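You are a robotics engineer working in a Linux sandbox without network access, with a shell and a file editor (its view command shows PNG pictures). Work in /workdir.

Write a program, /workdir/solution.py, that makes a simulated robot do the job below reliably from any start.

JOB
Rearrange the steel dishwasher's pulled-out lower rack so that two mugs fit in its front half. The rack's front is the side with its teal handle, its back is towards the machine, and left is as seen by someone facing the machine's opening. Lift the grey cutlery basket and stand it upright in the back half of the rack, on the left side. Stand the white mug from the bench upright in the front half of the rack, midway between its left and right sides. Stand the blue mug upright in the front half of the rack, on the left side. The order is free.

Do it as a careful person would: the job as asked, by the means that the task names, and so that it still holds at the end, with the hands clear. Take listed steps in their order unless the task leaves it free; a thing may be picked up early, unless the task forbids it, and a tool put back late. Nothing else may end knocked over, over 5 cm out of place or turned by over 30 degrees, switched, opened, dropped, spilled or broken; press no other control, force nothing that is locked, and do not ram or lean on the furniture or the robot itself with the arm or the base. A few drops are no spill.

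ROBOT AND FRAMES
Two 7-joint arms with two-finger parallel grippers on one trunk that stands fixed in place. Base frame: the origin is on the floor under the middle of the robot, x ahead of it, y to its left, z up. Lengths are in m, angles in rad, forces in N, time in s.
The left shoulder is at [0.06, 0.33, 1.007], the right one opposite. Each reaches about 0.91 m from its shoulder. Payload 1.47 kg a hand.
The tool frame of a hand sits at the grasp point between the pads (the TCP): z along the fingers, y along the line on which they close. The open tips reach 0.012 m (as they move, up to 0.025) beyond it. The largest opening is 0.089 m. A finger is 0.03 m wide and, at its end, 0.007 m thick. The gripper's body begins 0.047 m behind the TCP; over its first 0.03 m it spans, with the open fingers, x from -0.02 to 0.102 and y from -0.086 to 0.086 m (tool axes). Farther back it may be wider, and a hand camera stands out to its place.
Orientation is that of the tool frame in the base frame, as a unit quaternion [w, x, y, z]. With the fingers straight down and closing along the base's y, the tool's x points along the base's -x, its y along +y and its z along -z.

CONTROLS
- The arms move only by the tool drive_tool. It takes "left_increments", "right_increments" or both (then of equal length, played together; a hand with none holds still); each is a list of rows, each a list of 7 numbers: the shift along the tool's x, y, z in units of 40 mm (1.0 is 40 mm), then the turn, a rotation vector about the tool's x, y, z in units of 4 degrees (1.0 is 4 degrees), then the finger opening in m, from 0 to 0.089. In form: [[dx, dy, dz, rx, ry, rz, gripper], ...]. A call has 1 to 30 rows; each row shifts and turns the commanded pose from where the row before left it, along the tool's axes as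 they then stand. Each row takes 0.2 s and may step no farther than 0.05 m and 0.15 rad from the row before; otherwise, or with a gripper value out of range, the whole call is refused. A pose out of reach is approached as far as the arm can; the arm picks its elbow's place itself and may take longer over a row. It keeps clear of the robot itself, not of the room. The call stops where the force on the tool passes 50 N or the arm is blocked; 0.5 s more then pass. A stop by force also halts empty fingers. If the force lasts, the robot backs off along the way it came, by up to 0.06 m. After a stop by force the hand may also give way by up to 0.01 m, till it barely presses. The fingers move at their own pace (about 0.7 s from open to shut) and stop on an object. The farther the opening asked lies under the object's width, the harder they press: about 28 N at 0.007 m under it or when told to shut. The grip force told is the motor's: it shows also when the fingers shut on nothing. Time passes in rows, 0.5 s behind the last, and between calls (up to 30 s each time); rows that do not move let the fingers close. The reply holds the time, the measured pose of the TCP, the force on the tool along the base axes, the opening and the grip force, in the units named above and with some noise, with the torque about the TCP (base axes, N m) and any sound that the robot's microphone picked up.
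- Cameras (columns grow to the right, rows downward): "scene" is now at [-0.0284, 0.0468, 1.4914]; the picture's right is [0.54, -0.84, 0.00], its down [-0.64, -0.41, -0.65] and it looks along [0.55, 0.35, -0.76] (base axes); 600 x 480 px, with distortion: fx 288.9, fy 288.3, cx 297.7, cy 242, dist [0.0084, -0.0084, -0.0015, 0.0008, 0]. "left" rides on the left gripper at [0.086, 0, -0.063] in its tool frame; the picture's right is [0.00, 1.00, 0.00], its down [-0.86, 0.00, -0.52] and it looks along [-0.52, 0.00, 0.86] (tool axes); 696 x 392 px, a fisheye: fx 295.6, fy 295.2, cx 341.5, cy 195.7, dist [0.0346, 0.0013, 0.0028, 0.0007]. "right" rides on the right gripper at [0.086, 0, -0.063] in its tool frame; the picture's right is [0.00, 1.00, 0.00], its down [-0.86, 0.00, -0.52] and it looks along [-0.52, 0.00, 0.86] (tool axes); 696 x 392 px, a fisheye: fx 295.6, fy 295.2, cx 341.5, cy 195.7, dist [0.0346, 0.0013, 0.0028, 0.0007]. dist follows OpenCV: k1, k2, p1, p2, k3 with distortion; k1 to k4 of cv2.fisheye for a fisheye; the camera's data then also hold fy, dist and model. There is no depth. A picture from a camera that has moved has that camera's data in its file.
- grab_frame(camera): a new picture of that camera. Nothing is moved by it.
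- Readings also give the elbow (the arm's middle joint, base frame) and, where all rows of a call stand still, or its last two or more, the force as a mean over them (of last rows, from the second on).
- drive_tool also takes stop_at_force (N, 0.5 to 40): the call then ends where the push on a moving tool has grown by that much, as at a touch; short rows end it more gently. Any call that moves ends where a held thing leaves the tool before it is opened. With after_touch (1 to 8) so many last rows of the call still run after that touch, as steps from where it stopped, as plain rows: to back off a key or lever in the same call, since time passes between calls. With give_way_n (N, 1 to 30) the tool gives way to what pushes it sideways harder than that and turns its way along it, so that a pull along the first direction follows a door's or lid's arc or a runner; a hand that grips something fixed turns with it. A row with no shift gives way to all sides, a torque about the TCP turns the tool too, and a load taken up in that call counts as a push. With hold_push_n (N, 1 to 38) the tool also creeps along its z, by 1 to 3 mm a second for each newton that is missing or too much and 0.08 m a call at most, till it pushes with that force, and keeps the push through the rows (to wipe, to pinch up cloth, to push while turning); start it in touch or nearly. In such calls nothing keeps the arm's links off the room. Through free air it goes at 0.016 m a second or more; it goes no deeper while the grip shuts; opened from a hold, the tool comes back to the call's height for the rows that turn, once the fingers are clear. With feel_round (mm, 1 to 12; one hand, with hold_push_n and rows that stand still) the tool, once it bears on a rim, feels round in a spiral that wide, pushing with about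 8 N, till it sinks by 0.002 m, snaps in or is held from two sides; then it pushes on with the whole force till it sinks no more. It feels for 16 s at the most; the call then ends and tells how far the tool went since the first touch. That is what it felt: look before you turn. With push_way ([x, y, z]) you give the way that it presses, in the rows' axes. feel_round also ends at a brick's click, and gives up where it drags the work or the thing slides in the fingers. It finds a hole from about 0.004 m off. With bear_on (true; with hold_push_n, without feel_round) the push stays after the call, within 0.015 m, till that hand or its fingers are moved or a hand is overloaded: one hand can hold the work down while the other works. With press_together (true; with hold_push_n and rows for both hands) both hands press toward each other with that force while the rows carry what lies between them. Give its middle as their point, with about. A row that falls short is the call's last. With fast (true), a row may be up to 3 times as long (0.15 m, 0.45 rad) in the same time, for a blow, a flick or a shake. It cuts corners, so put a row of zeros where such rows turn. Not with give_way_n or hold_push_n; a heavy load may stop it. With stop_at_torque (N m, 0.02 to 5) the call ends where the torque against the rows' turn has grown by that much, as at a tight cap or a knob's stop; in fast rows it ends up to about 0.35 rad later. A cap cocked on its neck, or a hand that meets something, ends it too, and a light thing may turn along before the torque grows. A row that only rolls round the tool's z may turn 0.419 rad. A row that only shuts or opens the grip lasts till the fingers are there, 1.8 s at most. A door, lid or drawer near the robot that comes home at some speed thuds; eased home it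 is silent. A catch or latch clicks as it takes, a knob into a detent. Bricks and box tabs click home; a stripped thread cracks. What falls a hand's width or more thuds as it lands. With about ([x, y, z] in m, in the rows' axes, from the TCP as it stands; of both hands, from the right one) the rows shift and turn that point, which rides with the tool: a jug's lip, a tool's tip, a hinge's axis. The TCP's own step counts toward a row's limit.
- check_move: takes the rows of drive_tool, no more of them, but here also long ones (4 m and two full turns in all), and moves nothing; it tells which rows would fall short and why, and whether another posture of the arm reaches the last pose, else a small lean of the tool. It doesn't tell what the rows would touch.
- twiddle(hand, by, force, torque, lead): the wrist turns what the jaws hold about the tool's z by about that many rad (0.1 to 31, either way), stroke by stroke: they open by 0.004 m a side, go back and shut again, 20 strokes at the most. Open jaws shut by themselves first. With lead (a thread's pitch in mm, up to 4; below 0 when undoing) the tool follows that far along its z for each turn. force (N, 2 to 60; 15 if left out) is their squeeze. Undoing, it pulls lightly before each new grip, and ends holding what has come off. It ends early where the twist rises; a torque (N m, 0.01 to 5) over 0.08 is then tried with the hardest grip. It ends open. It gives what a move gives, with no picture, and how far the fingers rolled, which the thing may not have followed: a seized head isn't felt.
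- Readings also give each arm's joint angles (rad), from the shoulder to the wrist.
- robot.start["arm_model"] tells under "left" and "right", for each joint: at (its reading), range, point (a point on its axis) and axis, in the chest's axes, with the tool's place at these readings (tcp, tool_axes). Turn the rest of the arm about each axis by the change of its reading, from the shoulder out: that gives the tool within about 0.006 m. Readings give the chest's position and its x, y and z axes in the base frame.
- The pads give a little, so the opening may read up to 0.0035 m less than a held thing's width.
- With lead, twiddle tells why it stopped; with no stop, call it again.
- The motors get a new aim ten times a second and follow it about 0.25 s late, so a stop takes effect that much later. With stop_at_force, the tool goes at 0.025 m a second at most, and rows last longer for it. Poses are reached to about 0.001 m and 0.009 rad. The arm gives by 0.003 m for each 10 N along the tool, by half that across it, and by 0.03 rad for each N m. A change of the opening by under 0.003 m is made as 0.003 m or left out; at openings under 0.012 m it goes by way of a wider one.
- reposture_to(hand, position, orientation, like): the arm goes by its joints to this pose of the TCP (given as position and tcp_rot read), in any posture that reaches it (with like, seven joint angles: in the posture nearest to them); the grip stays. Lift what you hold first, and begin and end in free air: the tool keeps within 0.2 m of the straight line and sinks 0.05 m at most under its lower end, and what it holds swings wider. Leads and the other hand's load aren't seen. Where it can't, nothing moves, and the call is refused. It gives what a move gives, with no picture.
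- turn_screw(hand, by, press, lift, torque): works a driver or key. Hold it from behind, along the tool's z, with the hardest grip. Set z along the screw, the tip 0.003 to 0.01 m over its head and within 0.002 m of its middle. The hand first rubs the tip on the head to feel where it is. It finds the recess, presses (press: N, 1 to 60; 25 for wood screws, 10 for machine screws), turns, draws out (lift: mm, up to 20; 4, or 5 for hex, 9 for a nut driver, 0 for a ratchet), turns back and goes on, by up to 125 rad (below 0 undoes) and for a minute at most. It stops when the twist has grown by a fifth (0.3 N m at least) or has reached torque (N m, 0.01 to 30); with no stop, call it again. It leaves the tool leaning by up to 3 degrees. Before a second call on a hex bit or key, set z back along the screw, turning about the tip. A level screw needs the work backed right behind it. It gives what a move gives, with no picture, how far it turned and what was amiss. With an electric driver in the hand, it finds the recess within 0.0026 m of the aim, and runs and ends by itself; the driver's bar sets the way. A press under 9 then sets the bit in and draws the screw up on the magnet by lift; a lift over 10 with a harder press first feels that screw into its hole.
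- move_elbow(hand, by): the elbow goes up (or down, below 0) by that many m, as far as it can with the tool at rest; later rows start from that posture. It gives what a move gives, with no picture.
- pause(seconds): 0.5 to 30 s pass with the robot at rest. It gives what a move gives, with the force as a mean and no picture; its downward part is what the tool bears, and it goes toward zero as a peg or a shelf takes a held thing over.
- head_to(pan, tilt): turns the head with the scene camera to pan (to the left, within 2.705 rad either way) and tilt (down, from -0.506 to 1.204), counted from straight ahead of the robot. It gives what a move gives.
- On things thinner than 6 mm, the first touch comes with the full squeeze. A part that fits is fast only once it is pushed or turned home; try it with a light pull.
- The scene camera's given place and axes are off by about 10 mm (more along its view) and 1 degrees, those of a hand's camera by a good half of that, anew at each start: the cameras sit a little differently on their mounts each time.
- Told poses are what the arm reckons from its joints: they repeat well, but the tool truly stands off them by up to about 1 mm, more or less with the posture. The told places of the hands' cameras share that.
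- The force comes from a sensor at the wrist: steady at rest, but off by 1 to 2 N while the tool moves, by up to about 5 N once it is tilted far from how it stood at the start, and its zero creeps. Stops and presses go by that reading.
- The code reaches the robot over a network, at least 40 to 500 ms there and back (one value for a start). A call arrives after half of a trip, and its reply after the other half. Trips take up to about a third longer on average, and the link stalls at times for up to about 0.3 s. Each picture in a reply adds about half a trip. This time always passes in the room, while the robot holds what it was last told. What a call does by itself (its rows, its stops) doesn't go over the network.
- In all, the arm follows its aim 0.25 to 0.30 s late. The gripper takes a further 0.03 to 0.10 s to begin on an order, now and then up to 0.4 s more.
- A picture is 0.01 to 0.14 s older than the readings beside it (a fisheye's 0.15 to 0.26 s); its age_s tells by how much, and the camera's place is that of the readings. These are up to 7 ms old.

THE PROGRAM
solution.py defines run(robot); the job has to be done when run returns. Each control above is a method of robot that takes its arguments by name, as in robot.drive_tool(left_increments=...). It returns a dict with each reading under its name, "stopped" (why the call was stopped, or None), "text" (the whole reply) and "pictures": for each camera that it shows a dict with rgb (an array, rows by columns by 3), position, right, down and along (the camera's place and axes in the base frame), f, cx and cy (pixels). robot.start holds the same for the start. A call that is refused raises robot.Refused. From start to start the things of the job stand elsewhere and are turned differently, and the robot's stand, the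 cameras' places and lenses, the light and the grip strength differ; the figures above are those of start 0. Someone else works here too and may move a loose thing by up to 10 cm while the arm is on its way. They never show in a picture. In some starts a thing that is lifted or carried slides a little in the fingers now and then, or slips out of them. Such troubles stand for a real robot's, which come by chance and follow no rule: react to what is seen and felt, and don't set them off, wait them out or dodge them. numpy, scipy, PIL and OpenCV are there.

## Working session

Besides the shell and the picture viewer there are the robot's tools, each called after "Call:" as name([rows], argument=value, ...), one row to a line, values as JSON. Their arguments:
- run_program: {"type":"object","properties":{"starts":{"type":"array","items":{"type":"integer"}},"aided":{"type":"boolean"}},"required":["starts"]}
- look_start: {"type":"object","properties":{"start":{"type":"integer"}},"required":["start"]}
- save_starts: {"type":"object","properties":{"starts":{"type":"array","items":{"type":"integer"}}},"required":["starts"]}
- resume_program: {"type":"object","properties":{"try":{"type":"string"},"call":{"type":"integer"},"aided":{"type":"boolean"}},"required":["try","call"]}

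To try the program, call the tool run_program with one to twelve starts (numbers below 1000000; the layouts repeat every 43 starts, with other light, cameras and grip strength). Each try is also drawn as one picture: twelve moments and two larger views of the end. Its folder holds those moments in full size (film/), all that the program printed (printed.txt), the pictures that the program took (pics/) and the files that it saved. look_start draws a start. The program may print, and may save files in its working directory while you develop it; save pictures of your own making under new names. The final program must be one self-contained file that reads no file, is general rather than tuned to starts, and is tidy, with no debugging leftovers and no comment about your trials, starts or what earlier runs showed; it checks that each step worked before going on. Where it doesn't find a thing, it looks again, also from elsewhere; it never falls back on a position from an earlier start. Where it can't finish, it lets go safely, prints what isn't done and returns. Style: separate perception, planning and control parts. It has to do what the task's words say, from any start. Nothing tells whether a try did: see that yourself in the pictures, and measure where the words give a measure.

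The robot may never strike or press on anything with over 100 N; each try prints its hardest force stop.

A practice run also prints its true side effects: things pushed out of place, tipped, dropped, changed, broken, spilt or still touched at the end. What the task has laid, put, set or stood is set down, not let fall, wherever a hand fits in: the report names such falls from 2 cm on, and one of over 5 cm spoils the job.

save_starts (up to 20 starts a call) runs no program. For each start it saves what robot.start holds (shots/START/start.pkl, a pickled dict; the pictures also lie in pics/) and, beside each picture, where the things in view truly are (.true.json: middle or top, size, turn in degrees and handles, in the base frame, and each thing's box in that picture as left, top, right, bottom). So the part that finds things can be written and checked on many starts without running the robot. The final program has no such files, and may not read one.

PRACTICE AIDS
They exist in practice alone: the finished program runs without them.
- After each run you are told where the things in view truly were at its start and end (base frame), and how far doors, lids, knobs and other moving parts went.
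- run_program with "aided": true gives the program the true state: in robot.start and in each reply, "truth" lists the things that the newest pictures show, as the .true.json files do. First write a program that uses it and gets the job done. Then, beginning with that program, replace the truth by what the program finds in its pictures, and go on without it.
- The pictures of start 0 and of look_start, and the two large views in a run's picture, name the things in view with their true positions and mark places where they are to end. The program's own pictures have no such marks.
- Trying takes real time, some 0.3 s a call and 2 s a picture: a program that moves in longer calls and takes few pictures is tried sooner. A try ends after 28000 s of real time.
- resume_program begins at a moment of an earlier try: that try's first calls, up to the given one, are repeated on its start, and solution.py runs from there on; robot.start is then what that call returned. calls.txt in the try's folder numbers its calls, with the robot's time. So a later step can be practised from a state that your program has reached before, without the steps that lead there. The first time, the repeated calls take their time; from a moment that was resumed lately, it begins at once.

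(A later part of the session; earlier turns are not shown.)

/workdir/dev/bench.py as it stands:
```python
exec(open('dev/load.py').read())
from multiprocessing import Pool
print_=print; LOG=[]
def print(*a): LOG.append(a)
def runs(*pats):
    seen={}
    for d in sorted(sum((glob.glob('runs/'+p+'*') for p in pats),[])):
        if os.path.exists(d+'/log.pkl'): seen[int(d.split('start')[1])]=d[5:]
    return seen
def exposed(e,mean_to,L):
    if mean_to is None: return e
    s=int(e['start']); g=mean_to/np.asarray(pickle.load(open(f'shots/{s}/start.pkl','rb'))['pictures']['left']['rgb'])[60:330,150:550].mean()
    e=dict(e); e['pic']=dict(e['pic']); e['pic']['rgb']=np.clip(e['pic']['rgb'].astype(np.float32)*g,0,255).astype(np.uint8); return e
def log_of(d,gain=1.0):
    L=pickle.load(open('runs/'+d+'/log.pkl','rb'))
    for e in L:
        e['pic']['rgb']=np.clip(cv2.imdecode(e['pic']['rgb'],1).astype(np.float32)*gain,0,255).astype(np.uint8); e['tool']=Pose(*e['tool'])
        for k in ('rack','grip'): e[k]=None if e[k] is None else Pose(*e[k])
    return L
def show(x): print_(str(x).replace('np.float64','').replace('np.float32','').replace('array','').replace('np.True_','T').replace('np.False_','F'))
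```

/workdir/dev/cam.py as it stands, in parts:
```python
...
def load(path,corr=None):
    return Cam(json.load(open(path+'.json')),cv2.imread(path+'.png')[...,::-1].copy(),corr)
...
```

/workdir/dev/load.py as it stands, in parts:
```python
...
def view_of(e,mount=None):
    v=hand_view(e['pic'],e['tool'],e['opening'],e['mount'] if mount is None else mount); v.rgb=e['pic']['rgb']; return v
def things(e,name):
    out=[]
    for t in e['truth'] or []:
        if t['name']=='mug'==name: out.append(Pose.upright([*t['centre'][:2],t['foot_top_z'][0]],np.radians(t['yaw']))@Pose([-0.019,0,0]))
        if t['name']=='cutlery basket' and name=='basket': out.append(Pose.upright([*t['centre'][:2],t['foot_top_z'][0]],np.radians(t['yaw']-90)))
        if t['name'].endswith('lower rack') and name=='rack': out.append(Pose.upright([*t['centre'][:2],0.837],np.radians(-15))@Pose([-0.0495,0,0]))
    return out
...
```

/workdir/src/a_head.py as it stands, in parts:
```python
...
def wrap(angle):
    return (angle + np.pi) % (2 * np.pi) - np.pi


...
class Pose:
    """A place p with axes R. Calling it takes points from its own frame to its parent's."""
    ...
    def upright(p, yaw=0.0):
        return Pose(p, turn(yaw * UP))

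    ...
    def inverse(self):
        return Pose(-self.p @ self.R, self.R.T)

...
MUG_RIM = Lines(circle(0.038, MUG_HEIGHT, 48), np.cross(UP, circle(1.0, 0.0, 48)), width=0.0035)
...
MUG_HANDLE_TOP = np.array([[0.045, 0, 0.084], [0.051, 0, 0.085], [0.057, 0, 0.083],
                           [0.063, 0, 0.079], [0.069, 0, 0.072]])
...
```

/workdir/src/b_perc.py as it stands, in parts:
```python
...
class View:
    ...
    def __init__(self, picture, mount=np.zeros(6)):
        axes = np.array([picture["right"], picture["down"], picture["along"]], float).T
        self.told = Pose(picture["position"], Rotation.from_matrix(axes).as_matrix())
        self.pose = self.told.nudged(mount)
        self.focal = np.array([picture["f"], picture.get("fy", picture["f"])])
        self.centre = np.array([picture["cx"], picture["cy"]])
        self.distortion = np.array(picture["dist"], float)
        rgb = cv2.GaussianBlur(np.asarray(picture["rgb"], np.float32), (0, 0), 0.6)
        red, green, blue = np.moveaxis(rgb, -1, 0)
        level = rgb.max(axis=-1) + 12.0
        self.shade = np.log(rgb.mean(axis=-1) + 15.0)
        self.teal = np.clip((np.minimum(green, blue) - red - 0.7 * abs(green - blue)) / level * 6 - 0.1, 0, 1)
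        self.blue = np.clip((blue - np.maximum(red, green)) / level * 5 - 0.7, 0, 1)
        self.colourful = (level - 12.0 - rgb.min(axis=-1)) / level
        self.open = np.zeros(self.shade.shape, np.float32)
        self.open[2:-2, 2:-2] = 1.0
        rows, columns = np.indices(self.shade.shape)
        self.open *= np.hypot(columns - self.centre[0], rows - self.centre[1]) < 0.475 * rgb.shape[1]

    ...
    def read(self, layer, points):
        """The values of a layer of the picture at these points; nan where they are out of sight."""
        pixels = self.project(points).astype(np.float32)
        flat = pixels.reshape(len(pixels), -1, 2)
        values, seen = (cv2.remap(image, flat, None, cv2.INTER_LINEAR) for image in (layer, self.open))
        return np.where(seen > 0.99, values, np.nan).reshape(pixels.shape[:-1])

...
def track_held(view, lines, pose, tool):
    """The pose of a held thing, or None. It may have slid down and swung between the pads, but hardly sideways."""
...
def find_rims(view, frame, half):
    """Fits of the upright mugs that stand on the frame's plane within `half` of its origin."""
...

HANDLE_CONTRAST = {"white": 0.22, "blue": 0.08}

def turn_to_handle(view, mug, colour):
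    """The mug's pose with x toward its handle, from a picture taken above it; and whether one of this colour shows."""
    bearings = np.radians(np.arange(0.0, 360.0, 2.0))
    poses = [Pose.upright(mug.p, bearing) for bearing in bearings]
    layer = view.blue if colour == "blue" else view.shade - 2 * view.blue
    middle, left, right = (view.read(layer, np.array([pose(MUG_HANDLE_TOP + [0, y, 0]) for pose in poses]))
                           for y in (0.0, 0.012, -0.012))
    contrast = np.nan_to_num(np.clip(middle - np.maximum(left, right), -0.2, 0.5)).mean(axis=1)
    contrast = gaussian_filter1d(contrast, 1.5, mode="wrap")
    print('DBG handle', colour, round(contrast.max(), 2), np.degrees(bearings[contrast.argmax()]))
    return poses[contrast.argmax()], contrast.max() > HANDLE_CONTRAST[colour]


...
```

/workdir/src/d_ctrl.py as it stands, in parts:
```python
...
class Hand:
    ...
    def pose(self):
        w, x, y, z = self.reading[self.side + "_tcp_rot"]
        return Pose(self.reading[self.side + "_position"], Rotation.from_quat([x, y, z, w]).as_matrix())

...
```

View /workdir/v/a.png

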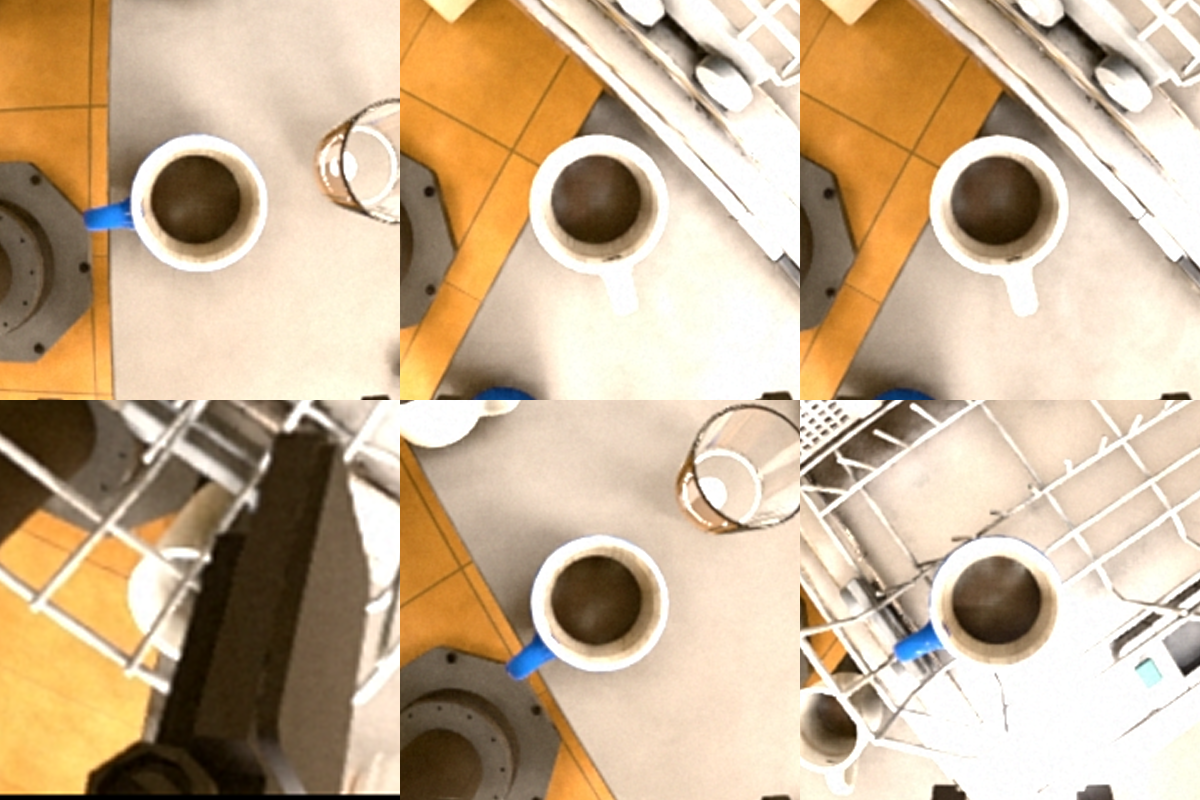

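```bash
cd /workdir && cat > dev/t25.py <<'E'
exec(open('dev/bench.py').read())
R=runs('017','018','019','020')
def contrast(view,layer,mug,hi=0.5):
    bearings = np.radians(np.arange(0.0, 360.0, 2.0))
    poses = [Pose.upright(mug.p, bearing) for bearing in bearings]
    middle, left, right = (view.read(layer, np.array([pose(MUG_HANDLE_TOP + [0, y, 0]) for pose in poses])) for y in (0.0, 0.012, -0.012))
    c = np.nan_to_num(np.clip(middle - np.maximum(left, right), -0.4*hi, hi)).mean(axis=1)
    return bearings,gaussian_filter1d(c, 1.5, mode="wrap")
def one(item):
    s,d=item; out=[]
    for gain in (1.0,1.35,1.8) if s!=18 else (1.0,1.1):
        L=log_of(d,gain); n=0
        for i,e in enumerate(L):
            if not e['tag'].startswith('inspect_mug') or not e['truth']: continue
            v=view_of(e); ms=things(e,'mug')
            if not ms: continue
            m=min(ms,key=lambda m:np.linalg.norm((m.p-v.pose.p)[:2]))
            if np.linalg.norm((m.p-v.pose.p)[:2])>0.03 or m.p[2]>0.8: continue
            n+=1
            if n>6: break
            rims=find_rims(v,m,(0.02,0.02))
            if not rims: out.append((s,gain,i,'norim')); continue
            b,cb=contrast(v,v.blue,rims[0].pose)
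            rgb=cv2.GaussianBlur(v.rgb.astype(np.float32),(0,0),0.6); mn=rgb.min(-1)
            row=[s,gain,i,'blue' if cb.max()>0.08 else 'white',round(rims[0].support,2),round(cb.max(),2)]
            for layer,hi in ((v.shade-2*v.blue,0.5),(np.log(mn+15)-np.log(265-mn),1.0),(np.log(mn+15)-0.5*np.log(260-mn),0.7)):
                b,c=contrast(v,layer,rims[0].pose,hi); err=np.degrees(wrap(b[c.argmax()]-m.yaw)); far=abs(wrap(b-m.yaw))>0.35
                row.append((round(c[~far].max()/hi,2),round(c[far].max()/hi,2),round(err)))
            out.append(row)
    return out
with Pool(4) as p: res=sum(p.map(one,list(R.items())),[])
pickle.dump(res,open('/tmp/h.pkl','wb'))
for r in res:
    if r[3]!='blue': show(r)
B=[r for r in res if r[3]=='blue']
show(['blue min',min(r[5] for r in B),[max(max(r[k][:2]) for r in B) for k in (6,7,8)]])
E
nproc; time python3 dev/t25.py
```

```text
2
[0, 1.0, 13, 'white', (1.0), (0.0), ((0.85), (0.05), -1), ((0.89), (0.04), -1), ((0.89), (0.04), -1)]
[0, 1.0, 22, 'white', (1.0), (0.0), ((0.9), (0.03), 0), ((0.9), (0.03), 0), ((0.91), (0.03), 0)]
[0, 1.35, 13, 'white', (0.94), (0.0), ((0.69), (0.05), 1), ((0.89), (0.05), 1), ((0.89), (0.07), 1)]
[0, 1.35, 22, 'white', (1.0), (0.0), ((0.87), (0.03), 0), ((0.91), (0.04), 0), ((0.91), (0.04), 0)]
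[0, 1.8, 13, 'white', (0.77), (0.0), ((0.25), (0.06), 1), ((0.89), (0.11), 1), ((0.89), (0.11), 1)]
[0, 1.8, 22, 'white', (0.75), (0.0), ((0.48), (0.03), 0), ((0.91), (0.08), 0), ((0.91), (0.07), 0)]
[2, 1.0, 12, 'white', (1.0), (0.0), ((0.87), (0.02), 1), ((0.88), (0.02), 1), ((0.88), (0.02), 1)]
[2, 1.0, 18, 'white', (0.85), (0.0), ((0.89), (0.01), 1), ((0.89), (0.01), 1), ((0.89), (0.01), 1)]
[2, 1.0, 23, 'white', (0.94), (0.0), ((0.89), (-0.0), 1), ((0.9), (0.0), 1), ((0.9), (0.0), 1)]
[2, 1.0, 28, 'white', (1.0), (0.0), ((0.89), (0.0), 1), ((0.89), (0.01), 1), ((0.89), (0.01), 1)]
[2, 1.0, 36, 'white', (1.0), (0.0), ((0.86), (0.01), 0), ((0.9), (0.01), 2), ((0.9), (0.01), 2)]
[2, 1.35, 12, 'white', (0.94), (0.0), ((0.82), (0.02), 1), ((0.89), (0.03), 3), ((0.89), (0.03), 3)]
[2, 1.35, 18, 'white', (0.62), (0.0), ((0.87), (0.01), 1), ((0.9), (0.02), 1), ((0.9), (0.02), 1)]
[2, 1.35, 23, 'white', (0.69), (0.0), ((0.87), (-0.0), 1), ((0.9), (0.0), 1), ((0.9), (0.0), 1)]
[2, 1.35, 28, 'white', (0.73), (0.0), ((0.87), (0.0), 1), ((0.89), (0.01), 3), ((0.89), (0.01), 3)]
[2, 1.35, 36, 'white', (0.69), (0.0), ((0.74), (0.01), 0), ((0.9), (0.01), 0), ((0.9), (0.01), 0)]
[2, 1.8, 12, 'white', (0.69), (0.0), ((0.39), (0.02), 3), ((0.92), (0.06), 3), ((0.92), (0.06), 3)]
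[2, 1.8, 18, 'white', (0.52), (0.0), ((0.69), (0.02), 1), ((0.91), (0.04), 1), ((0.91), (0.03), 1)]
[2, 1.8, 23, 'white', (0.54), (0.0), ((0.8), (0.0), 1), ((0.91), (-0.0), 1), ((0.91), (-0.0), 1)]
[2, 1.8, 28, 'white', (0.52), (0.0), ((0.74), (0.01), 1), ((0.89), (0.01), 1), ((0.89), (0.01), 1)]
[2, 1.8, 36, 'white', (0.67), (0.0), ((0.28), (0.0), 2), ((0.87), (0.04), 2), ((0.87), (0.04), 0)]
[3, 1.0, 12, 'white', (1.0), (0.0), ((0.87), (0.0), 1), ((0.89), (-0.01), 1), ((0.89), (-0.02), 1)]
[3, 1.35, 12, 'white', (0.9), (0.0), ((0.77), (0.0), 1), ((0.89), (-0.01), 1), ((0.89), (-0.01), 1)]
[3, 1.8, 12, 'white', (0.77), (0.0), ((0.3), (0.01), 3), ((0.9), (-0.01), 3), ((0.9), (-0.0), 3)]
[17, 1.0, 13, 'white', (0.98), (0.0), ((0.89), (0.06), 1), ((0.9), (0.09), 1), ((0.9), (0.09), 1)]
[17, 1.0, 22, 'white', (1.0), (0.0), ((0.9), (0.0), 1), ((0.91), (0.0), 1), ((0.91), (0.01), 1)]
[17, 1.35, 13, 'white', (0.88), (0.0), ((0.85), (0.07), 1), ((0.9), (0.1), 1), ((0.9), (0.09), 1)]
[17, 1.35, 22, 'white', (1.0), (0.0), ((0.88), (0.0), 1), ((0.91), (0.01), 1), ((0.91), (0.01), 1)]
[17, 1.8, 13, 'white', (0.75), (0.0), ((0.4), (0.07), 1), ((0.88), (0.27), 1), ((0.88), (0.27), 1)]
[17, 1.8, 22, 'white', (0.75), (0.0), ((0.53), (0.01), 1), ((0.92), (0.01), 1), ((0.92), (0.01), 1)]
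[24, 1.0, 12, 'white', (1.0), (0.0), ((0.86), (0.02), 0), ((0.9), (0.04), 0), ((0.9), (0.03), 0)]
[24, 1.0, 18, 'white', (1.0), (0.0), ((0.84), (0.01), -1), ((0.89), (0.01), -1), ((0.89), (0.01), -1)]
[24, 1.35, 12, 'white', (0.96), (0.0), ((0.69), (0.02), 0), ((0.91), (0.04), 0), ((0.91), (0.04), 0)]
[24, 1.35, 18, 'white', (0.92), (0.0), ((0.65), (0.0), -1), ((0.9), (0.01), -1), ((0.9), (0.01), -1)]
[24, 1.8, 12, 'white', (0.83), (0.0), ((0.24), (0.03), 0), ((0.86), (0.1), 0), ((0.86), (0.09), 0)]
[24, 1.8, 18, 'white', (0.73), (0.0), ((0.22), (0.0), -1), ((0.86), (0.01), -1), ((0.86), (0.01), -1)]
[30, 1.0, 13, 'white', (1.0), (0.0), ((0.83), (0.04), -1), ((0.87), (0.06), -1), ((0.88), (0.08), -1)]
[30, 1.35, 13, 'white', (0.9), (0.0), ((0.68), (0.04), -1), ((0.9), (0.06), -1), ((0.9), (0.08), -1)]
[30, 1.8, 13, 'white', (0.71), (0.0), ((0.27), (0.04), 1), ((0.86), (0.09), 1), ((0.87), (0.09), 1)]
[31, 1.0, 12, 'white', (1.0), (0.0), ((0.9), (0.03), 0), ((0.91), (0.06), 0), ((0.91), (0.08), 0)]
[31, 1.35, 12, 'white', (0.98), (0.0), ((0.86), (0.04), 0), ((0.91), (0.08), 0), ((0.91), (0.1), 0)]
[31, 1.8, 12, 'white', (0.77), (0.0), ((0.53), (0.06), 0), ((0.91), (0.11), 0), ((0.92), (0.14), 0)]
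[7, 1.0, 12, 'white', (1.0), (0.0), ((0.85), (-0.01), 0), ((0.83), (-0.01), 0), ((0.86), (-0.01), 0)]
[7, 1.35, 12, 'white', (1.0), (0.0), ((0.86), (-0.01), 0), ((0.88), (-0.01), -2), ((0.88), (-0.01), -2)]
[7, 1.8, 12, 'white', (0.69), (0.0), ((0.86), (-0.0), -2), ((0.92), (-0.0), -2), ((0.92), (-0.0), -2)]
[8, 1.0, 12, 'white', (0.96), (0.0), ((0.88), (0.04), 1), ((0.9), (0.05), 1), ((0.9), (0.05), 1)]
[8, 1.35, 12, 'white', (0.73), (0.0), ((0.82), (0.05), 1), ((0.91), (0.09), 1), ((0.9), (0.09), 1)]
[8, 1.8, 12, 'white', (0.62), (0.0), ((0.45), (0.02), 3), ((0.89), (0.46), 3), ((0.89), (0.5), 3)]
[10, 1.0, 14, 'white', (1.0), (0.0), ((0.88), (0.02), -1), ((0.87), (0.02), -1), ((0.89), (0.02), -1)]
[10, 1.0, 20, 'white', (1.0), (0.0), ((0.89), (0.0), 0), ((0.89), (0.0), 0), ((0.89), (0.01), 0)]
[10, 1.35, 14, 'white', (1.0), (0.0), ((0.88), (0.02), -1), ((0.9), (0.03), -1), ((0.9), (0.03), -1)]
[10, 1.35, 20, 'white', (0.9), (0.0), ((0.89), (0.0), 0), ((0.89), (0.01), 0), ((0.9), (0.01), 0)]
[10, 1.8, 14, 'white', (0.79), (0.0), ((0.84), (0.02), -1), ((0.91), (0.04), -3), ((0.91), (0.04), -3)]
[10, 1.8, 20, 'white', (0.73), (0.0), ((0.88), (0.0), 0), ((0.9), (0.01), 0), ((0.9), (0.01), 0)]
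[11, 1.0, 13, 'white', (1.0), (0.0), ((0.77), (0.04), -1), ((0.9), (0.02), -1), ((0.9), (0.03), -1)]
[11, 1.0, 19, 'white', (1.0), (0.03), ((0.84), (0.0), 0), ((0.88), (0.0), 0), ((0.88), (0.0), 0)]
[11, 1.35, 13, 'white', (0.85), (0.0), ((0.31), (0.04), -1), ((0.89), (0.03), -1), ((0.89), (0.04), -1)]
[11, 1.35, 19, 'white', (0.88), (0.02), ((0.65), (0.0), 0), ((0.9), (0.01), 0), ((0.9), (0.01), 0)]
[11, 1.8, 13, 'white', (0.69), (0.0), ((0.02), (0.01), 1), ((0.43), (0.04), 1), ((0.46), (0.05), 1)]
[11, 1.8, 19, 'white', (0.81), (0.02), ((0.21), (0.01), 0), ((0.9), (0.03), 0), ((0.9), (0.02), 0)]
[12, 1.0, 12, 'white', (1.0), (0.0), ((0.91), (0.01), 2), ((0.91), (0.01), 2), ((0.92), (0.01), 2)]
[12, 1.35, 12, 'white', (0.98), (0.0), ((0.9), (0.01), 2), ((0.93), (0.01), 2), ((0.93), (0.01), 2)]
[12, 1.8, 12, 'white', (0.85), (0.0), ((0.88), (0.0), 2), ((0.92), (0.01), 2), ((0.92), (0.01), 2)]
[13, 1.0, 13, 'white', (1.0), (0.0), ((0.89), (-0.0), 0), ((0.9), (-0.0), 0), ((0.9), (-0.0), 0)]
[13, 1.35, 13, 'white', (1.0), (0.0), ((0.88), (-0.0), 0), ((0.9), (0.0), 0), ((0.9), (0.0), 0)]
[13, 1.8, 13, 'white', (0.81), (0.0), ((0.77), (0.0), 0), ((0.91), (0.0), 0), ((0.91), (0.01), 0)]
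[4, 1.0, 13, 'white', (0.94), (0.0), ((0.89), (0.0), 0), ((0.9), (0.01), 0), ((0.9), (0.01), 0)]
[4, 1.35, 13, 'white', (0.96), (0.0), ((0.88), (0.0), 0), ((0.9), (0.01), 0), ((0.9), (0.01), 0)]
[4, 1.8, 13, 'white', (0.83), (0.0), ((0.86), (0.0), 0), ((0.9), (0.02), 0), ((0.9), (0.01), 0)]
[5, 1.0, 13, 'white', (1.0), (0.0), ((0.88), (0.01), -1), ((0.91), (0.01), -1), ((0.91), (0.01), -1)]
[5, 1.35, 13, 'white', (0.79), (0.0), ((0.64), (0.01), -1), ((0.91), (0.02), -1), ((0.91), (0.02), -1)]
[5, 1.8, 13, 'white', (0.79), (0.0), ((0.18), (0.01), -1), ((0.88), (0.05), -1), ((0.88), (0.05), -1)]
[6, 1.0, 12, 'white', (1.0), (0.0), ((0.87), (0.03), 0), ((0.89), (0.02), 0), ((0.89), (0.03), 0)]
[6, 1.35, 12, 'white', (0.96), (0.0), ((0.86), (0.03), 0), ((0.9), (0.03), 0), ((0.9), (0.03), 0)]
[6, 1.8, 12, 'white', (0.79), (0.0), ((0.54), (0.03), 0), ((0.91), (0.04), 0), ((0.91), (0.04), 0)]
[9, 1.0, 12, 'white', (1.0), (0.0), ((0.83), (0.02), -2), ((0.9), (0.03), -2), ((0.89), (0.03), -2)]
[9, 1.35, 12, 'white', (0.83), (0.0), ((0.49), (0.02), -2), ((0.89), (0.06), -2), ((0.89), (0.05), -2)]
[9, 1.8, 12, 'white', (0.71), (0.0), ((0.09), (0.02), -2), ((0.83), (0.32), -2), ((0.84), (0.31), -2)]
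[14, 1.0, 13, 'white', (1.0), (0.0), ((0.91), (0.01), 0), ((0.91), (0.0), 0), ((0.91), (0.0), 0)]
[14, 1.35, 13, 'white', (0.96), (0.0), ((0.9), (0.01), 0), ((0.91), (0.0), 0), ((0.91), (0.0), 0)]
[14, 1.8, 13, 'white', (0.88), (0.0), ((0.86), (0.01), 0), ((0.91), (0.01), 0), ((0.91), (0.01), 0)]
[15, 1.0, 14, 'white', (0.98), (0.0), ((0.87), (0.0), 0), ((0.87), (0.0), 0), ((0.89), (0.0), 0)]
[15, 1.0, 20, 'white', (0.96), (0.0), ((0.87), (0.02), -1), ((0.87), (0.02), -1), ((0.88), (0.02), -1)]
[15, 1.35, 14, 'white', (0.94), (0.0), ((0.87), (0.0), 0), ((0.89), (0.0), 0), ((0.9), (0.0), 0)]
[15, 1.35, 20, 'white', (0.92), (0.0), ((0.88), (0.02), -1), ((0.9), (0.03), -1), ((0.9), (0.03), -1)]
[15, 1.8, 14, 'white', (0.73), (0.0), ((0.78), (0.01), 0), ((0.91), (0.04), -2), ((0.91), (0.04), -2)]
[15, 1.8, 20, 'white', (0.65), (0.0), ((0.87), (0.02), -1), ((0.91), (0.05), -1), ((0.91), (0.05), -1)]
[16, 1.0, 13, 'white', (0.94), (0.0), ((0.88), (0.03), 1), ((0.89), (0.03), 1), ((0.89), (0.03), 1)]
[16, 1.0, 18, 'white', (0.98), (0.0), ((0.88), (0.03), 0), ((0.86), (0.03), 0), ((0.89), (0.04), 0)]
[16, 1.35, 13, 'white', (0.96), (0.0), ((0.88), (0.03), 1), ((0.9), (0.04), 1), ((0.9), (0.04), 1)]
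[16, 1.35, 18, 'white', (0.94), (0.0), ((0.88), (0.03), 0), ((0.91), (0.04), 0), ((0.91), (0.05), 0)]
[16, 1.8, 13, 'white', (0.79), (0.0), ((0.87), (0.04), 1), ((0.92), (0.1), 1), ((0.92), (0.09), 1)]
[16, 1.8, 18, 'white', (0.58), (0.0), ((0.86), (0.05), 0), ((0.92), (0.12), 0), ((0.92), (0.11), 0)]
[18, 1.0, 14, 'white', (0.65), (0.0), ((0.06), (0.01), 1), ((0.79), (0.04), 1), ((0.8), (0.05), 1)]
[18, 1.0, 16, 'white', (0.75), (0.0), ((0.18), (0.01), 1), ((0.87), (0.05), 1), ((0.87), (0.08), 1)]
[18, 1.0, 19, 'white', (0.75), (0.0), ((0.22), (0.03), 1), ((0.87), (0.11), 1), ((0.87), (0.1), 1)]
[18, 1.0, 23, 'white', (0.67), (0.0), ((0.14), (0.02), 1), ((0.86), (0.13), 1), ((0.87), (0.11), 1)]
[18, 1.1, 14, 'white', (0.52), (0.0), ((0.01), (0.01), -173), ((0.31), (0.1), 1), ((0.36), (0.11), 1)]
[18, 1.1, 16, 'white', (0.75), (0.0), ((0.08), (0.01), 1), ((0.78), (0.07), 1), ((0.8), (0.07), 1)]
[18, 1.1, 19, 'white', (0.73), (0.0), ((0.1), (0.02), 1), ((0.82), (0.13), 1), ((0.83), (0.12), 1)]
[18, 1.1, 23, 'white', (0.65), (0.0), ((0.05), (0.02), 1), ((0.77), (0.19), 1), ((0.79), (0.18), 1)]
[19, 1.0, 13, 'white', (1.0), (0.0), ((0.88), (0.01), 2), ((0.88), (0.01), 2), ((0.89), (0.01), 2)]
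[19, 1.35, 13, 'white', (0.94), (0.0), ((0.87), (0.01), 2), ((0.91), (0.01), 2), ((0.91), (0.01), 2)]
[19, 1.8, 13, 'white', (0.77), (0.0), ((0.69), (0.03), 2), ((0.91), (0.07), 2), ((0.91), (0.07), 2)]
['blue min', (0.28), [(0.22), (0.22), (0.26)]]
real	0m23.950s
user	0m43.950s
sys	0m1.841s
```

```bash
cd /workdir && python3 - <<'E'
p='src/b_perc.py'; s=open(p).read()
s=s.replace('''        level = rgb.max(axis=-1) + 12.0
        self.shade = np.log(rgb.mean(axis=-1) + 15.0)
''','''        level, least = rgb.max(axis=-1) + 12.0, rgb.min(axis=-1)
        self.shade = np.log(rgb.mean(axis=-1) + 15.0)
        self.white = 0.5 * np.log((least + 15.0) / (265.0 - least))    # keeps its contrast in glare
''')
s=s.replace("(level - 12.0 - rgb.min(axis=-1)) / level","(level - 12.0 - least) / level")
s=s.replace('HANDLE_CONTRAST = {"white": 0.22, "blue": 0.08}','HANDLE_CONTRAST = {"white": 0.17, "blue": 0.12}')
s=s.replace('''view.blue if colour == "blue" else view.shade - 2 * view.blue''','''view.blue if colour == "blue" else view.white''')
open(p,'w').write(s)
E
cat > dev/t26.py <<'E'
exec(open('dev/bench.py').read())
R=runs('020')
for s,d in R.items():
    L=log_of(d)
    for i,e in enumerate(L):
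        if e['tag'].startswith('review_hold') and e['opening']<0.012:
            ms=things(e,'mug'); 
            m=min(ms,key=lambda m:np.linalg.norm(m([0,0,0.08])-e['tool'].p))
            t=[t for t in e['truth'] if t['name']=='mug']
            v=view_of(e); bel=e['tool']@e['grip'].inverse()
            p=track_held(v,MUG_RIM,bel,e['tool']); 
            print_(s,i,e['tag'][:22],'w',e['opening'],'grip',e['grip'].p.round(3),'->',None if p is None else (p.inverse()@e['tool']).p.round(4),'tilt',None if p is None else round(np.degrees(p.tilt),1),'err',None if p is None else (1000*(p.p-m.p)).round(1),LOG[-1][1][0], )
E
python3 dev/t26.py; python3 - <<'E'
import pickle
L=pickle.load(open('/workdir/runs/020_start19/log.pkl','rb'))
print([t for t in L[17]['truth'] if t['name']=='mug'])
E
```

```text
10 24 review_hold<g<carry w 0.0076 grip [-0.018  0.031  0.076] -> [-0.0155  0.0324  0.0742] tilt 0.9 err [ 0.8 -2.   4.1] 1.0
10 25 review_hold<g<carry w 0.0076 grip [-0.016  0.032  0.074] -> [-0.0158  0.0321  0.0749] tilt 0.8 err [ 2.3 -1.7  1.9] 1.0
10 26 review_hold<g<move_mug w 0.0079 grip [-0.016  0.032  0.075] -> [-0.0163  0.0314  0.0732] tilt 1.9 err [ 0.2 -3.7  2.7] 1.0
10 27 review_hold<g<lower w 0.0079 grip [-0.016  0.031  0.073] -> [-0.0164  0.0308  0.075 ] tilt 3.6 err [0.1 3.7 2.5] 1.0
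10 28 review_hold<g<lower w 0.0079 grip [-0.016  0.031  0.075] -> [-0.0147  0.0314  0.0742] tilt 1.7 err [ 2.9 -1.4  3.4] 1.0
10 35 review_hold<g<carry w 0.0076 grip [-0.029 -0.014  0.076] -> [-0.0275 -0.0155  0.0732] tilt 1.0 err [2.2 3.6 5.3] 1.0
10 36 review_hold<g<carry w 0.0076 grip [-0.028 -0.015  0.073] -> [-0.0275 -0.0153  0.07  ] tilt 2.8 err [0.3 5.6 6.5] 1.0
10 37 review_hold<g<move_mug w 0.0076 grip [-0.027 -0.015  0.07 ] -> [-0.0276 -0.0151  0.0703] tilt 0.4 err [-0.5  3.7  5.5] 1.0
10 38 review_hold<g<lower w 0.0076 grip [-0.028 -0.015  0.07 ] -> [-0.0276 -0.015   0.0706] tilt 0.7 err [-2.2  3.9  4.9] 1.0
10 39 review_hold<g<lower w 0.0076 grip [-0.028 -0.015  0.071] -> [-0.0283 -0.0135  0.0706] tilt 1.8 err [-4.5  2.9  5. ] 1.0
11 23 review_hold<g<carry w 0.0076 grip [-0.036  0.008  0.076] -> [-0.0351  0.0112  0.0775] tilt 0.8 err [ 3.4 -5.2  4.8] 1.0
11 24 review_hold<g<carry w 0.0076 grip [-0.035  0.011  0.077] -> [-0.0349  0.0099  0.0761] tilt 1.6 err [ 3.5 -2.1  4.2] 0.95
11 25 review_hold<g<move_mug w 0.0076 grip [-0.035  0.01   0.076] -> [-0.0343  0.0095  0.0749] tilt 0.7 err [ 3.2 -2.3  3.8] 0.95
11 26 review_hold<g<lower w 0.0073 grip [-0.034  0.01   0.075] -> [-0.0341  0.0084  0.0784] tilt 2.4 err [2.6 2.3 6.4] 0.95
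11 27 review_hold<g<lower w 0.0073 grip [-0.034  0.008  0.078] -> [-0.0334  0.0085  0.0808] tilt 1.1 err [ 4.4 -0.9  3.5] 0.9
11 34 review_hold<g<carry w 0.0076 grip [-0.035 -0.007  0.075] -> [-0.0342 -0.0095  0.0814] tilt 0.8 err [-0.5 -3.2  3. ] 0.9
11 35 review_hold<g<carry w 0.0073 grip [-0.034 -0.009  0.081] -> [-0.0345 -0.0078  0.0809] tilt 0.7 err [ 0.5 -1.   8.5] 0.95
11 36 review_hold<g<move_mug w 0.0073 grip [-0.034 -0.008  0.081] -> [-0.0342 -0.0091  0.0841] tilt 3.3 err [ 6.6 -0.3  4.9] 1.0
11 37 review_hold<g<lower w 0.0073 grip [-0.034 -0.009  0.084] -> [-0.034  -0.0091  0.0836] tilt 0.5 err [ 3.1 -1.2  5.3] 0.91
11 38 review_hold<g<lower w 0.0073 grip [-0.034 -0.009  0.084] -> [-0.0339 -0.0084  0.0845] tilt 2.1 err [ 0.1 -0.8  4.2] 1.0
14 17 review_hold<g<carry w 0.0076 grip [-0.036 -0.001  0.076] -> [-0.0365  0.0009  0.0744] tilt 0.6 err [ 1.8 -1.5  5.6] 1.0
14 18 review_hold<g<carry w 0.0076 grip [-0.036  0.001  0.074] -> [-0.0363  0.0024  0.075 ] tilt 0.6 err [ 3.4 -0.7  3.9] 1.0
14 19 review_hold<g<move_mug w 0.0072 grip [-0.036  0.002  0.075] -> [-0.0361  0.0017  0.0783] tilt 0.8 err [ 1.5 -0.6  4.1] 1.0
14 20 review_hold<g<lower w 0.0072 grip [-0.036  0.002  0.078] -> [-0.0357  0.0003  0.0789] tilt 1.5 err [0.9 1.3 3.1] 0.95
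14 21 review_hold<g<lower w 0.0072 grip [-0.036  0.     0.079] -> [-0.0354  0.0016  0.0773] tilt 2.4 err [ 4.9 -3.3  6.1] 1.0
14 28 review_hold<g<carry w 0.0076 grip [-0.027 -0.023  0.075] -> [-0.0246 -0.025   0.0789] tilt 4.6 err [-5.   2.   0.2] 0.84
14 29 review_hold<g<carry w 0.0072 grip [-0.025 -0.025  0.079] -> [-0.0243 -0.0252  0.0773] tilt 5.9 err [7.4 2.6 9.2] 1.0
14 30 review_hold<g<move_mug w 0.0072 grip [-0.024 -0.025  0.077] -> [-0.0244 -0.0251  0.0771] tilt 1.2 err [5.  0.3 3. ] 1.0
14 31 review_hold<g<lower w 0.0072 grip [-0.024 -0.025  0.077] -> [-0.024  -0.0251  0.0762] tilt 0.1 err [3.7 0.2 3.3] 1.0
14 32 review_hold<g<lower w 0.0072 grip [-0.024 -0.025  0.076] -> [-0.0245 -0.0243  0.0771] tilt 1.5 err [ 2.1 -1.7  2.8] 1.0
15 24 review_hold<g<carry w 0.0072 grip [-0.029 -0.022  0.075] -> [-0.0251 -0.0262  0.0872] tilt 0.7 err [ 2.  -3.8  3.4] 1.0
15 25 review_hold<g<carry w 0.0072 grip [-0.025 -0.026  0.087] -> [-0.0265 -0.0246  0.091 ] tilt 1.4 err [1.2 0.3 4.4] 1.0
15 26 review_hold<g<move_mug w 0.0072 grip [-0.026 -0.025  0.091] -> [-0.0265 -0.0244  0.1002] tilt 1.3 err [-0.5 -1.7  2.2] 1.0
15 27 review_hold<g<lower w 0.0072 grip [-0.027 -0.024  0.1  ] -> [-0.0263 -0.0246  0.1009] tilt 0.4 err [ 1.3 -2.   3.3] 1.0
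15 28 review_hold<g<lower w 0.0072 grip [-0.026 -0.025  0.101] -> [-0.0267 -0.0236  0.0981] tilt 0.8 err [0.6 0.4 4.2] 1.0
15 35 review_hold<g<carry w 0.0077 grip [-0.037 -0.001  0.075] -> [-0.0368 -0.002   0.0776] tilt 3.2 err [-4.4  2.2  2.3] 0.84
15 36 review_hold<g<carry w 0.0072 grip [-0.037 -0.002  0.078] -> [-0.0363 -0.003   0.0772] tilt 5.8 err [ 7.6 -1.7  9.9] 1.0
15 37 review_hold<g<move_mug w 0.0072 grip [-0.036 -0.003  0.077] -> [-0.036  -0.0018  0.077 ] tilt 1.9 err [-0.1 -0.7  3.9] 1.0
15 38 review_hold<g<lower w 0.0072 grip [-0.036 -0.002  0.077] -> [-0.0357 -0.0022  0.0757] tilt 1.0 err [ 2.4 -1.   3.9] 1.0
15 39 review_hold<g<lower w 0.0072 grip [-0.036 -0.002  0.076] -> [-0.0354 -0.0014  0.0764] tilt 0.9 err [0.1 0.  3.5] 0.95
16 22 review_hold<g<carry w 0.0076 grip [-0.034  0.011  0.075] -> [-0.0327  0.0147  0.0743] tilt 1.3 err [ 2.1 -2.9  4.4] 1.0
16 23 review_hold<g<carry w 0.0072 grip [-0.033  0.015  0.074] -> [-0.0324  0.0147  0.0765] tilt 0.3 err [ 3.1 -0.6  3.5] 1.0
16 24 review_hold<g<move_mug w 0.0072 grip [-0.032  0.015  0.077] -> [-0.032   0.0149  0.0754] tilt 0.6 err [ 2.6 -1.4  3.5] 1.0
16 25 review_hold<g<lower w 0.0072 grip [-0.032  0.015  0.075] -> [-0.0323  0.0131  0.0772] tilt 2.2 err [0.7 2.3 2.6] 1.0
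16 26 review_hold<g<lower w 0.0072 grip [-0.032  0.013  0.077] -> [-0.0314  0.0146  0.0762] tilt 1.9 err [ 5.4 -1.   3.1] 1.0
16 33 review_hold<g<carry w 0.0072 grip [-0.033 -0.013  0.075] -> [-0.0311 -0.0159  0.081 ] tilt 2.3 err [ 3.  -4.7  4. ] 0.95
16 34 review_hold<g<carry w 0.0072 grip [-0.031 -0.016  0.081] -> [-0.0316 -0.0126  0.0815] tilt 1.2 err [1.1 1.9 4.3] 1.0
16 35 review_hold<g<move_mug w 0.0072 grip [-0.032 -0.013  0.081] -> [-0.0312 -0.0118  0.0796] tilt 0.8 err [1.2 2.8 5. ] 1.0
16 36 review_hold<g<lower w 0.0072 grip [-0.031 -0.012  0.08 ] -> [-0.0308 -0.0112  0.0795] tilt 0.7 err [-0.4  2.3  6.4] 1.0
16 37 review_hold<g<lower w 0.0072 grip [-0.031 -0.011  0.079] -> [-0.0306 -0.0106  0.0791] tilt 0.6 err [-1.8  3.   5.5] 1.0
18 71 review_hold<g<carry w 0.0072 grip [-0.03  -0.017  0.076] -> [-0.0294 -0.0188  0.0797] tilt 1.7 err [-2.   0.4  4.4] 0.69
18 72 review_hold<g<carry w 0.0072 grip [-0.029 -0.019  0.08 ] -> [-0.028  -0.0202  0.0747] tilt 6.3 err [8.3 6.1 8.1] 1.0
18 73 review_hold<g<move_mug w 0.0072 grip [-0.028 -0.02   0.075] -> [-0.0284 -0.0192  0.0752] tilt 1.1 err [2.  1.1 7.8] 0.93
18 74 review_hold<g<lower w 0.0072 grip [-0.028 -0.019  0.075] -> [-0.0287 -0.0183  0.075 ] tilt 0.8 err [0.9 1.7 7.6] 0.88
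18 75 review_hold<g<lower w 0.0072 grip [-0.029 -0.018  0.075] -> [-0.028  -0.0187  0.075 ] tilt 0.8 err [3.5 2.5 6.7] 1.0
19 17 review_hold<g<carry w 0.0076 grip [-0.027  0.022  0.076] -> [-0.0273  0.0221  0.0728] tilt 0.8 err [0.2 1.8 5.8] 1.0
19 18 review_hold<g<carry w 0.0076 grip [-0.027  0.022  0.073] -> [-0.0261  0.0227  0.0718] tilt 1.6 err [ 0. -1.  6.] 1.0
19 19 review_hold<g<move_mug w 0.0076 grip [-0.026  0.023  0.072] -> [-0.0258  0.0227  0.0717] tilt 0.4 err [-0.7 -0.2  4.4] 1.0
19 20 review_hold<g<lower w 0.0076 grip [-0.026  0.023  0.072] -> [-0.0269  0.0211  0.0731] tilt 2.4 err [-2.1  3.3  5. ] 1.0
19 21 review_hold<g<lower w 0.0076 grip [-0.027  0.021  0.073] -> [-0.0257  0.022   0.0719] tilt 0.7 err [ 0.  -0.3  5.8] 1.0
19 28 review_hold<g<carry w 0.0076 grip [-0.036  0.001  0.076] -> [-0.0356  0.0031  0.0783] tilt 9.2 err [-5.9 13.8  7.1] 0.61
19 29 review_hold<g<carry w 0.0071 grip [-0.036  0.003  0.078] -> [-0.0351 -0.0022  0.08  ] tilt 10.4 err [ 7.   5.9 19.4] 0.95
19 30 review_hold<g<move_mug w 0.0071 grip [-0.035 -0.002  0.08 ] -> [-0.0349 -0.0022  0.0788] tilt 1.3 err [3.8 0.  4.4] 1.0
19 31 review_hold<g<lower w 0.0071 grip [-0.035 -0.002  0.079] -> [-0.0346 -0.0014  0.0795] tilt 0.9 err [0.7 0.3 4. ] 1.0
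19 32 review_hold<g<lower w 0.0071 grip [-0.035 -0.001  0.08 ] -> [-0.0343 -0.0014  0.0792] tilt 0.3 err [1.7 0.3 3.9] 1.0
4 17 review_hold<g<carry w 0.0071 grip [-0.033 -0.012  0.075] -> [-0.032  -0.0151  0.0789] tilt 0.7 err [ 0.5 -4.5  3.1] 1.0
4 18 review_hold<g<carry w 0.0071 grip [-0.032 -0.015  0.079] -> [-0.0324 -0.0137  0.0857] tilt 2.2 err [2.1 1.1 6.1] 1.0
4 19 review_hold<g<move_mug w 0.0071 grip [-0.032 -0.014  0.086] -> [-0.0322 -0.0134  0.0846] tilt 0.6 err [1.4 0.6 4.2] 1.0
4 20 review_hold<g<lower w 0.0071 grip [-0.032 -0.013  0.085] -> [-0.0321 -0.0132  0.0855] tilt 1.6 err [-0.1 -1.3  3.9] 1.0
4 21 review_hold<g<lower w 0.0071 grip [-0.032 -0.013  0.086] -> [-0.0317 -0.0135  0.0841] tilt 2.1 err [3.9 1.4 3.8] 1.0
4 28 review_hold<g<carry w 0.0071 grip [-0.033 -0.013  0.075] -> [-0.0312 -0.0157  0.08  ] tilt 0.2 err [ 0.2 -3.6  2.4] 1.0
4 29 review_hold<g<carry w 0.0071 grip [-0.031 -0.016  0.08 ] -> [-0.0317 -0.0145  0.0774] tilt 1.7 err [3.2 1.2 4.1] 1.0
4 30 review_hold<g<move_mug w 0.0071 grip [-0.032 -0.014  0.077] -> [-0.0317 -0.014   0.0823] tilt 0.7 err [1.9 1.7 3.6] 1.0
4 31 review_hold<g<lower w 0.0071 grip [-0.032 -0.014  0.082] -> [-0.0313 -0.0133  0.082 ] tilt 0.2 err [1.3 1.3 4.7] 1.0
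4 32 review_hold<g<lower w 0.0071 grip [-0.031 -0.013  0.082] -> [-0.031  -0.0132  0.0812] tilt 0.3 err [2.  2.3 5.8] 1.0
[{'name': 'mug', 'centre': [0.381, 0.396, 1.068], 'size': [0.116, 0.078, 0.095], 'yaw': 35.0, 'tilt': 1, 'foot_top_z': [1.019, 1.117], 'handles': [[0.425, 0.426, 1.075]]}, {'name': 'mug', 'centre': [0.331, 0.101, 0.757], 'size': [0.116, 0.078, 0.095], 'yaw': -178.0, 'tilt': 0, 'foot_top_z': [0.71, 0.805], 'handles': [[0.278, 0.1, 0.765]]}]
```

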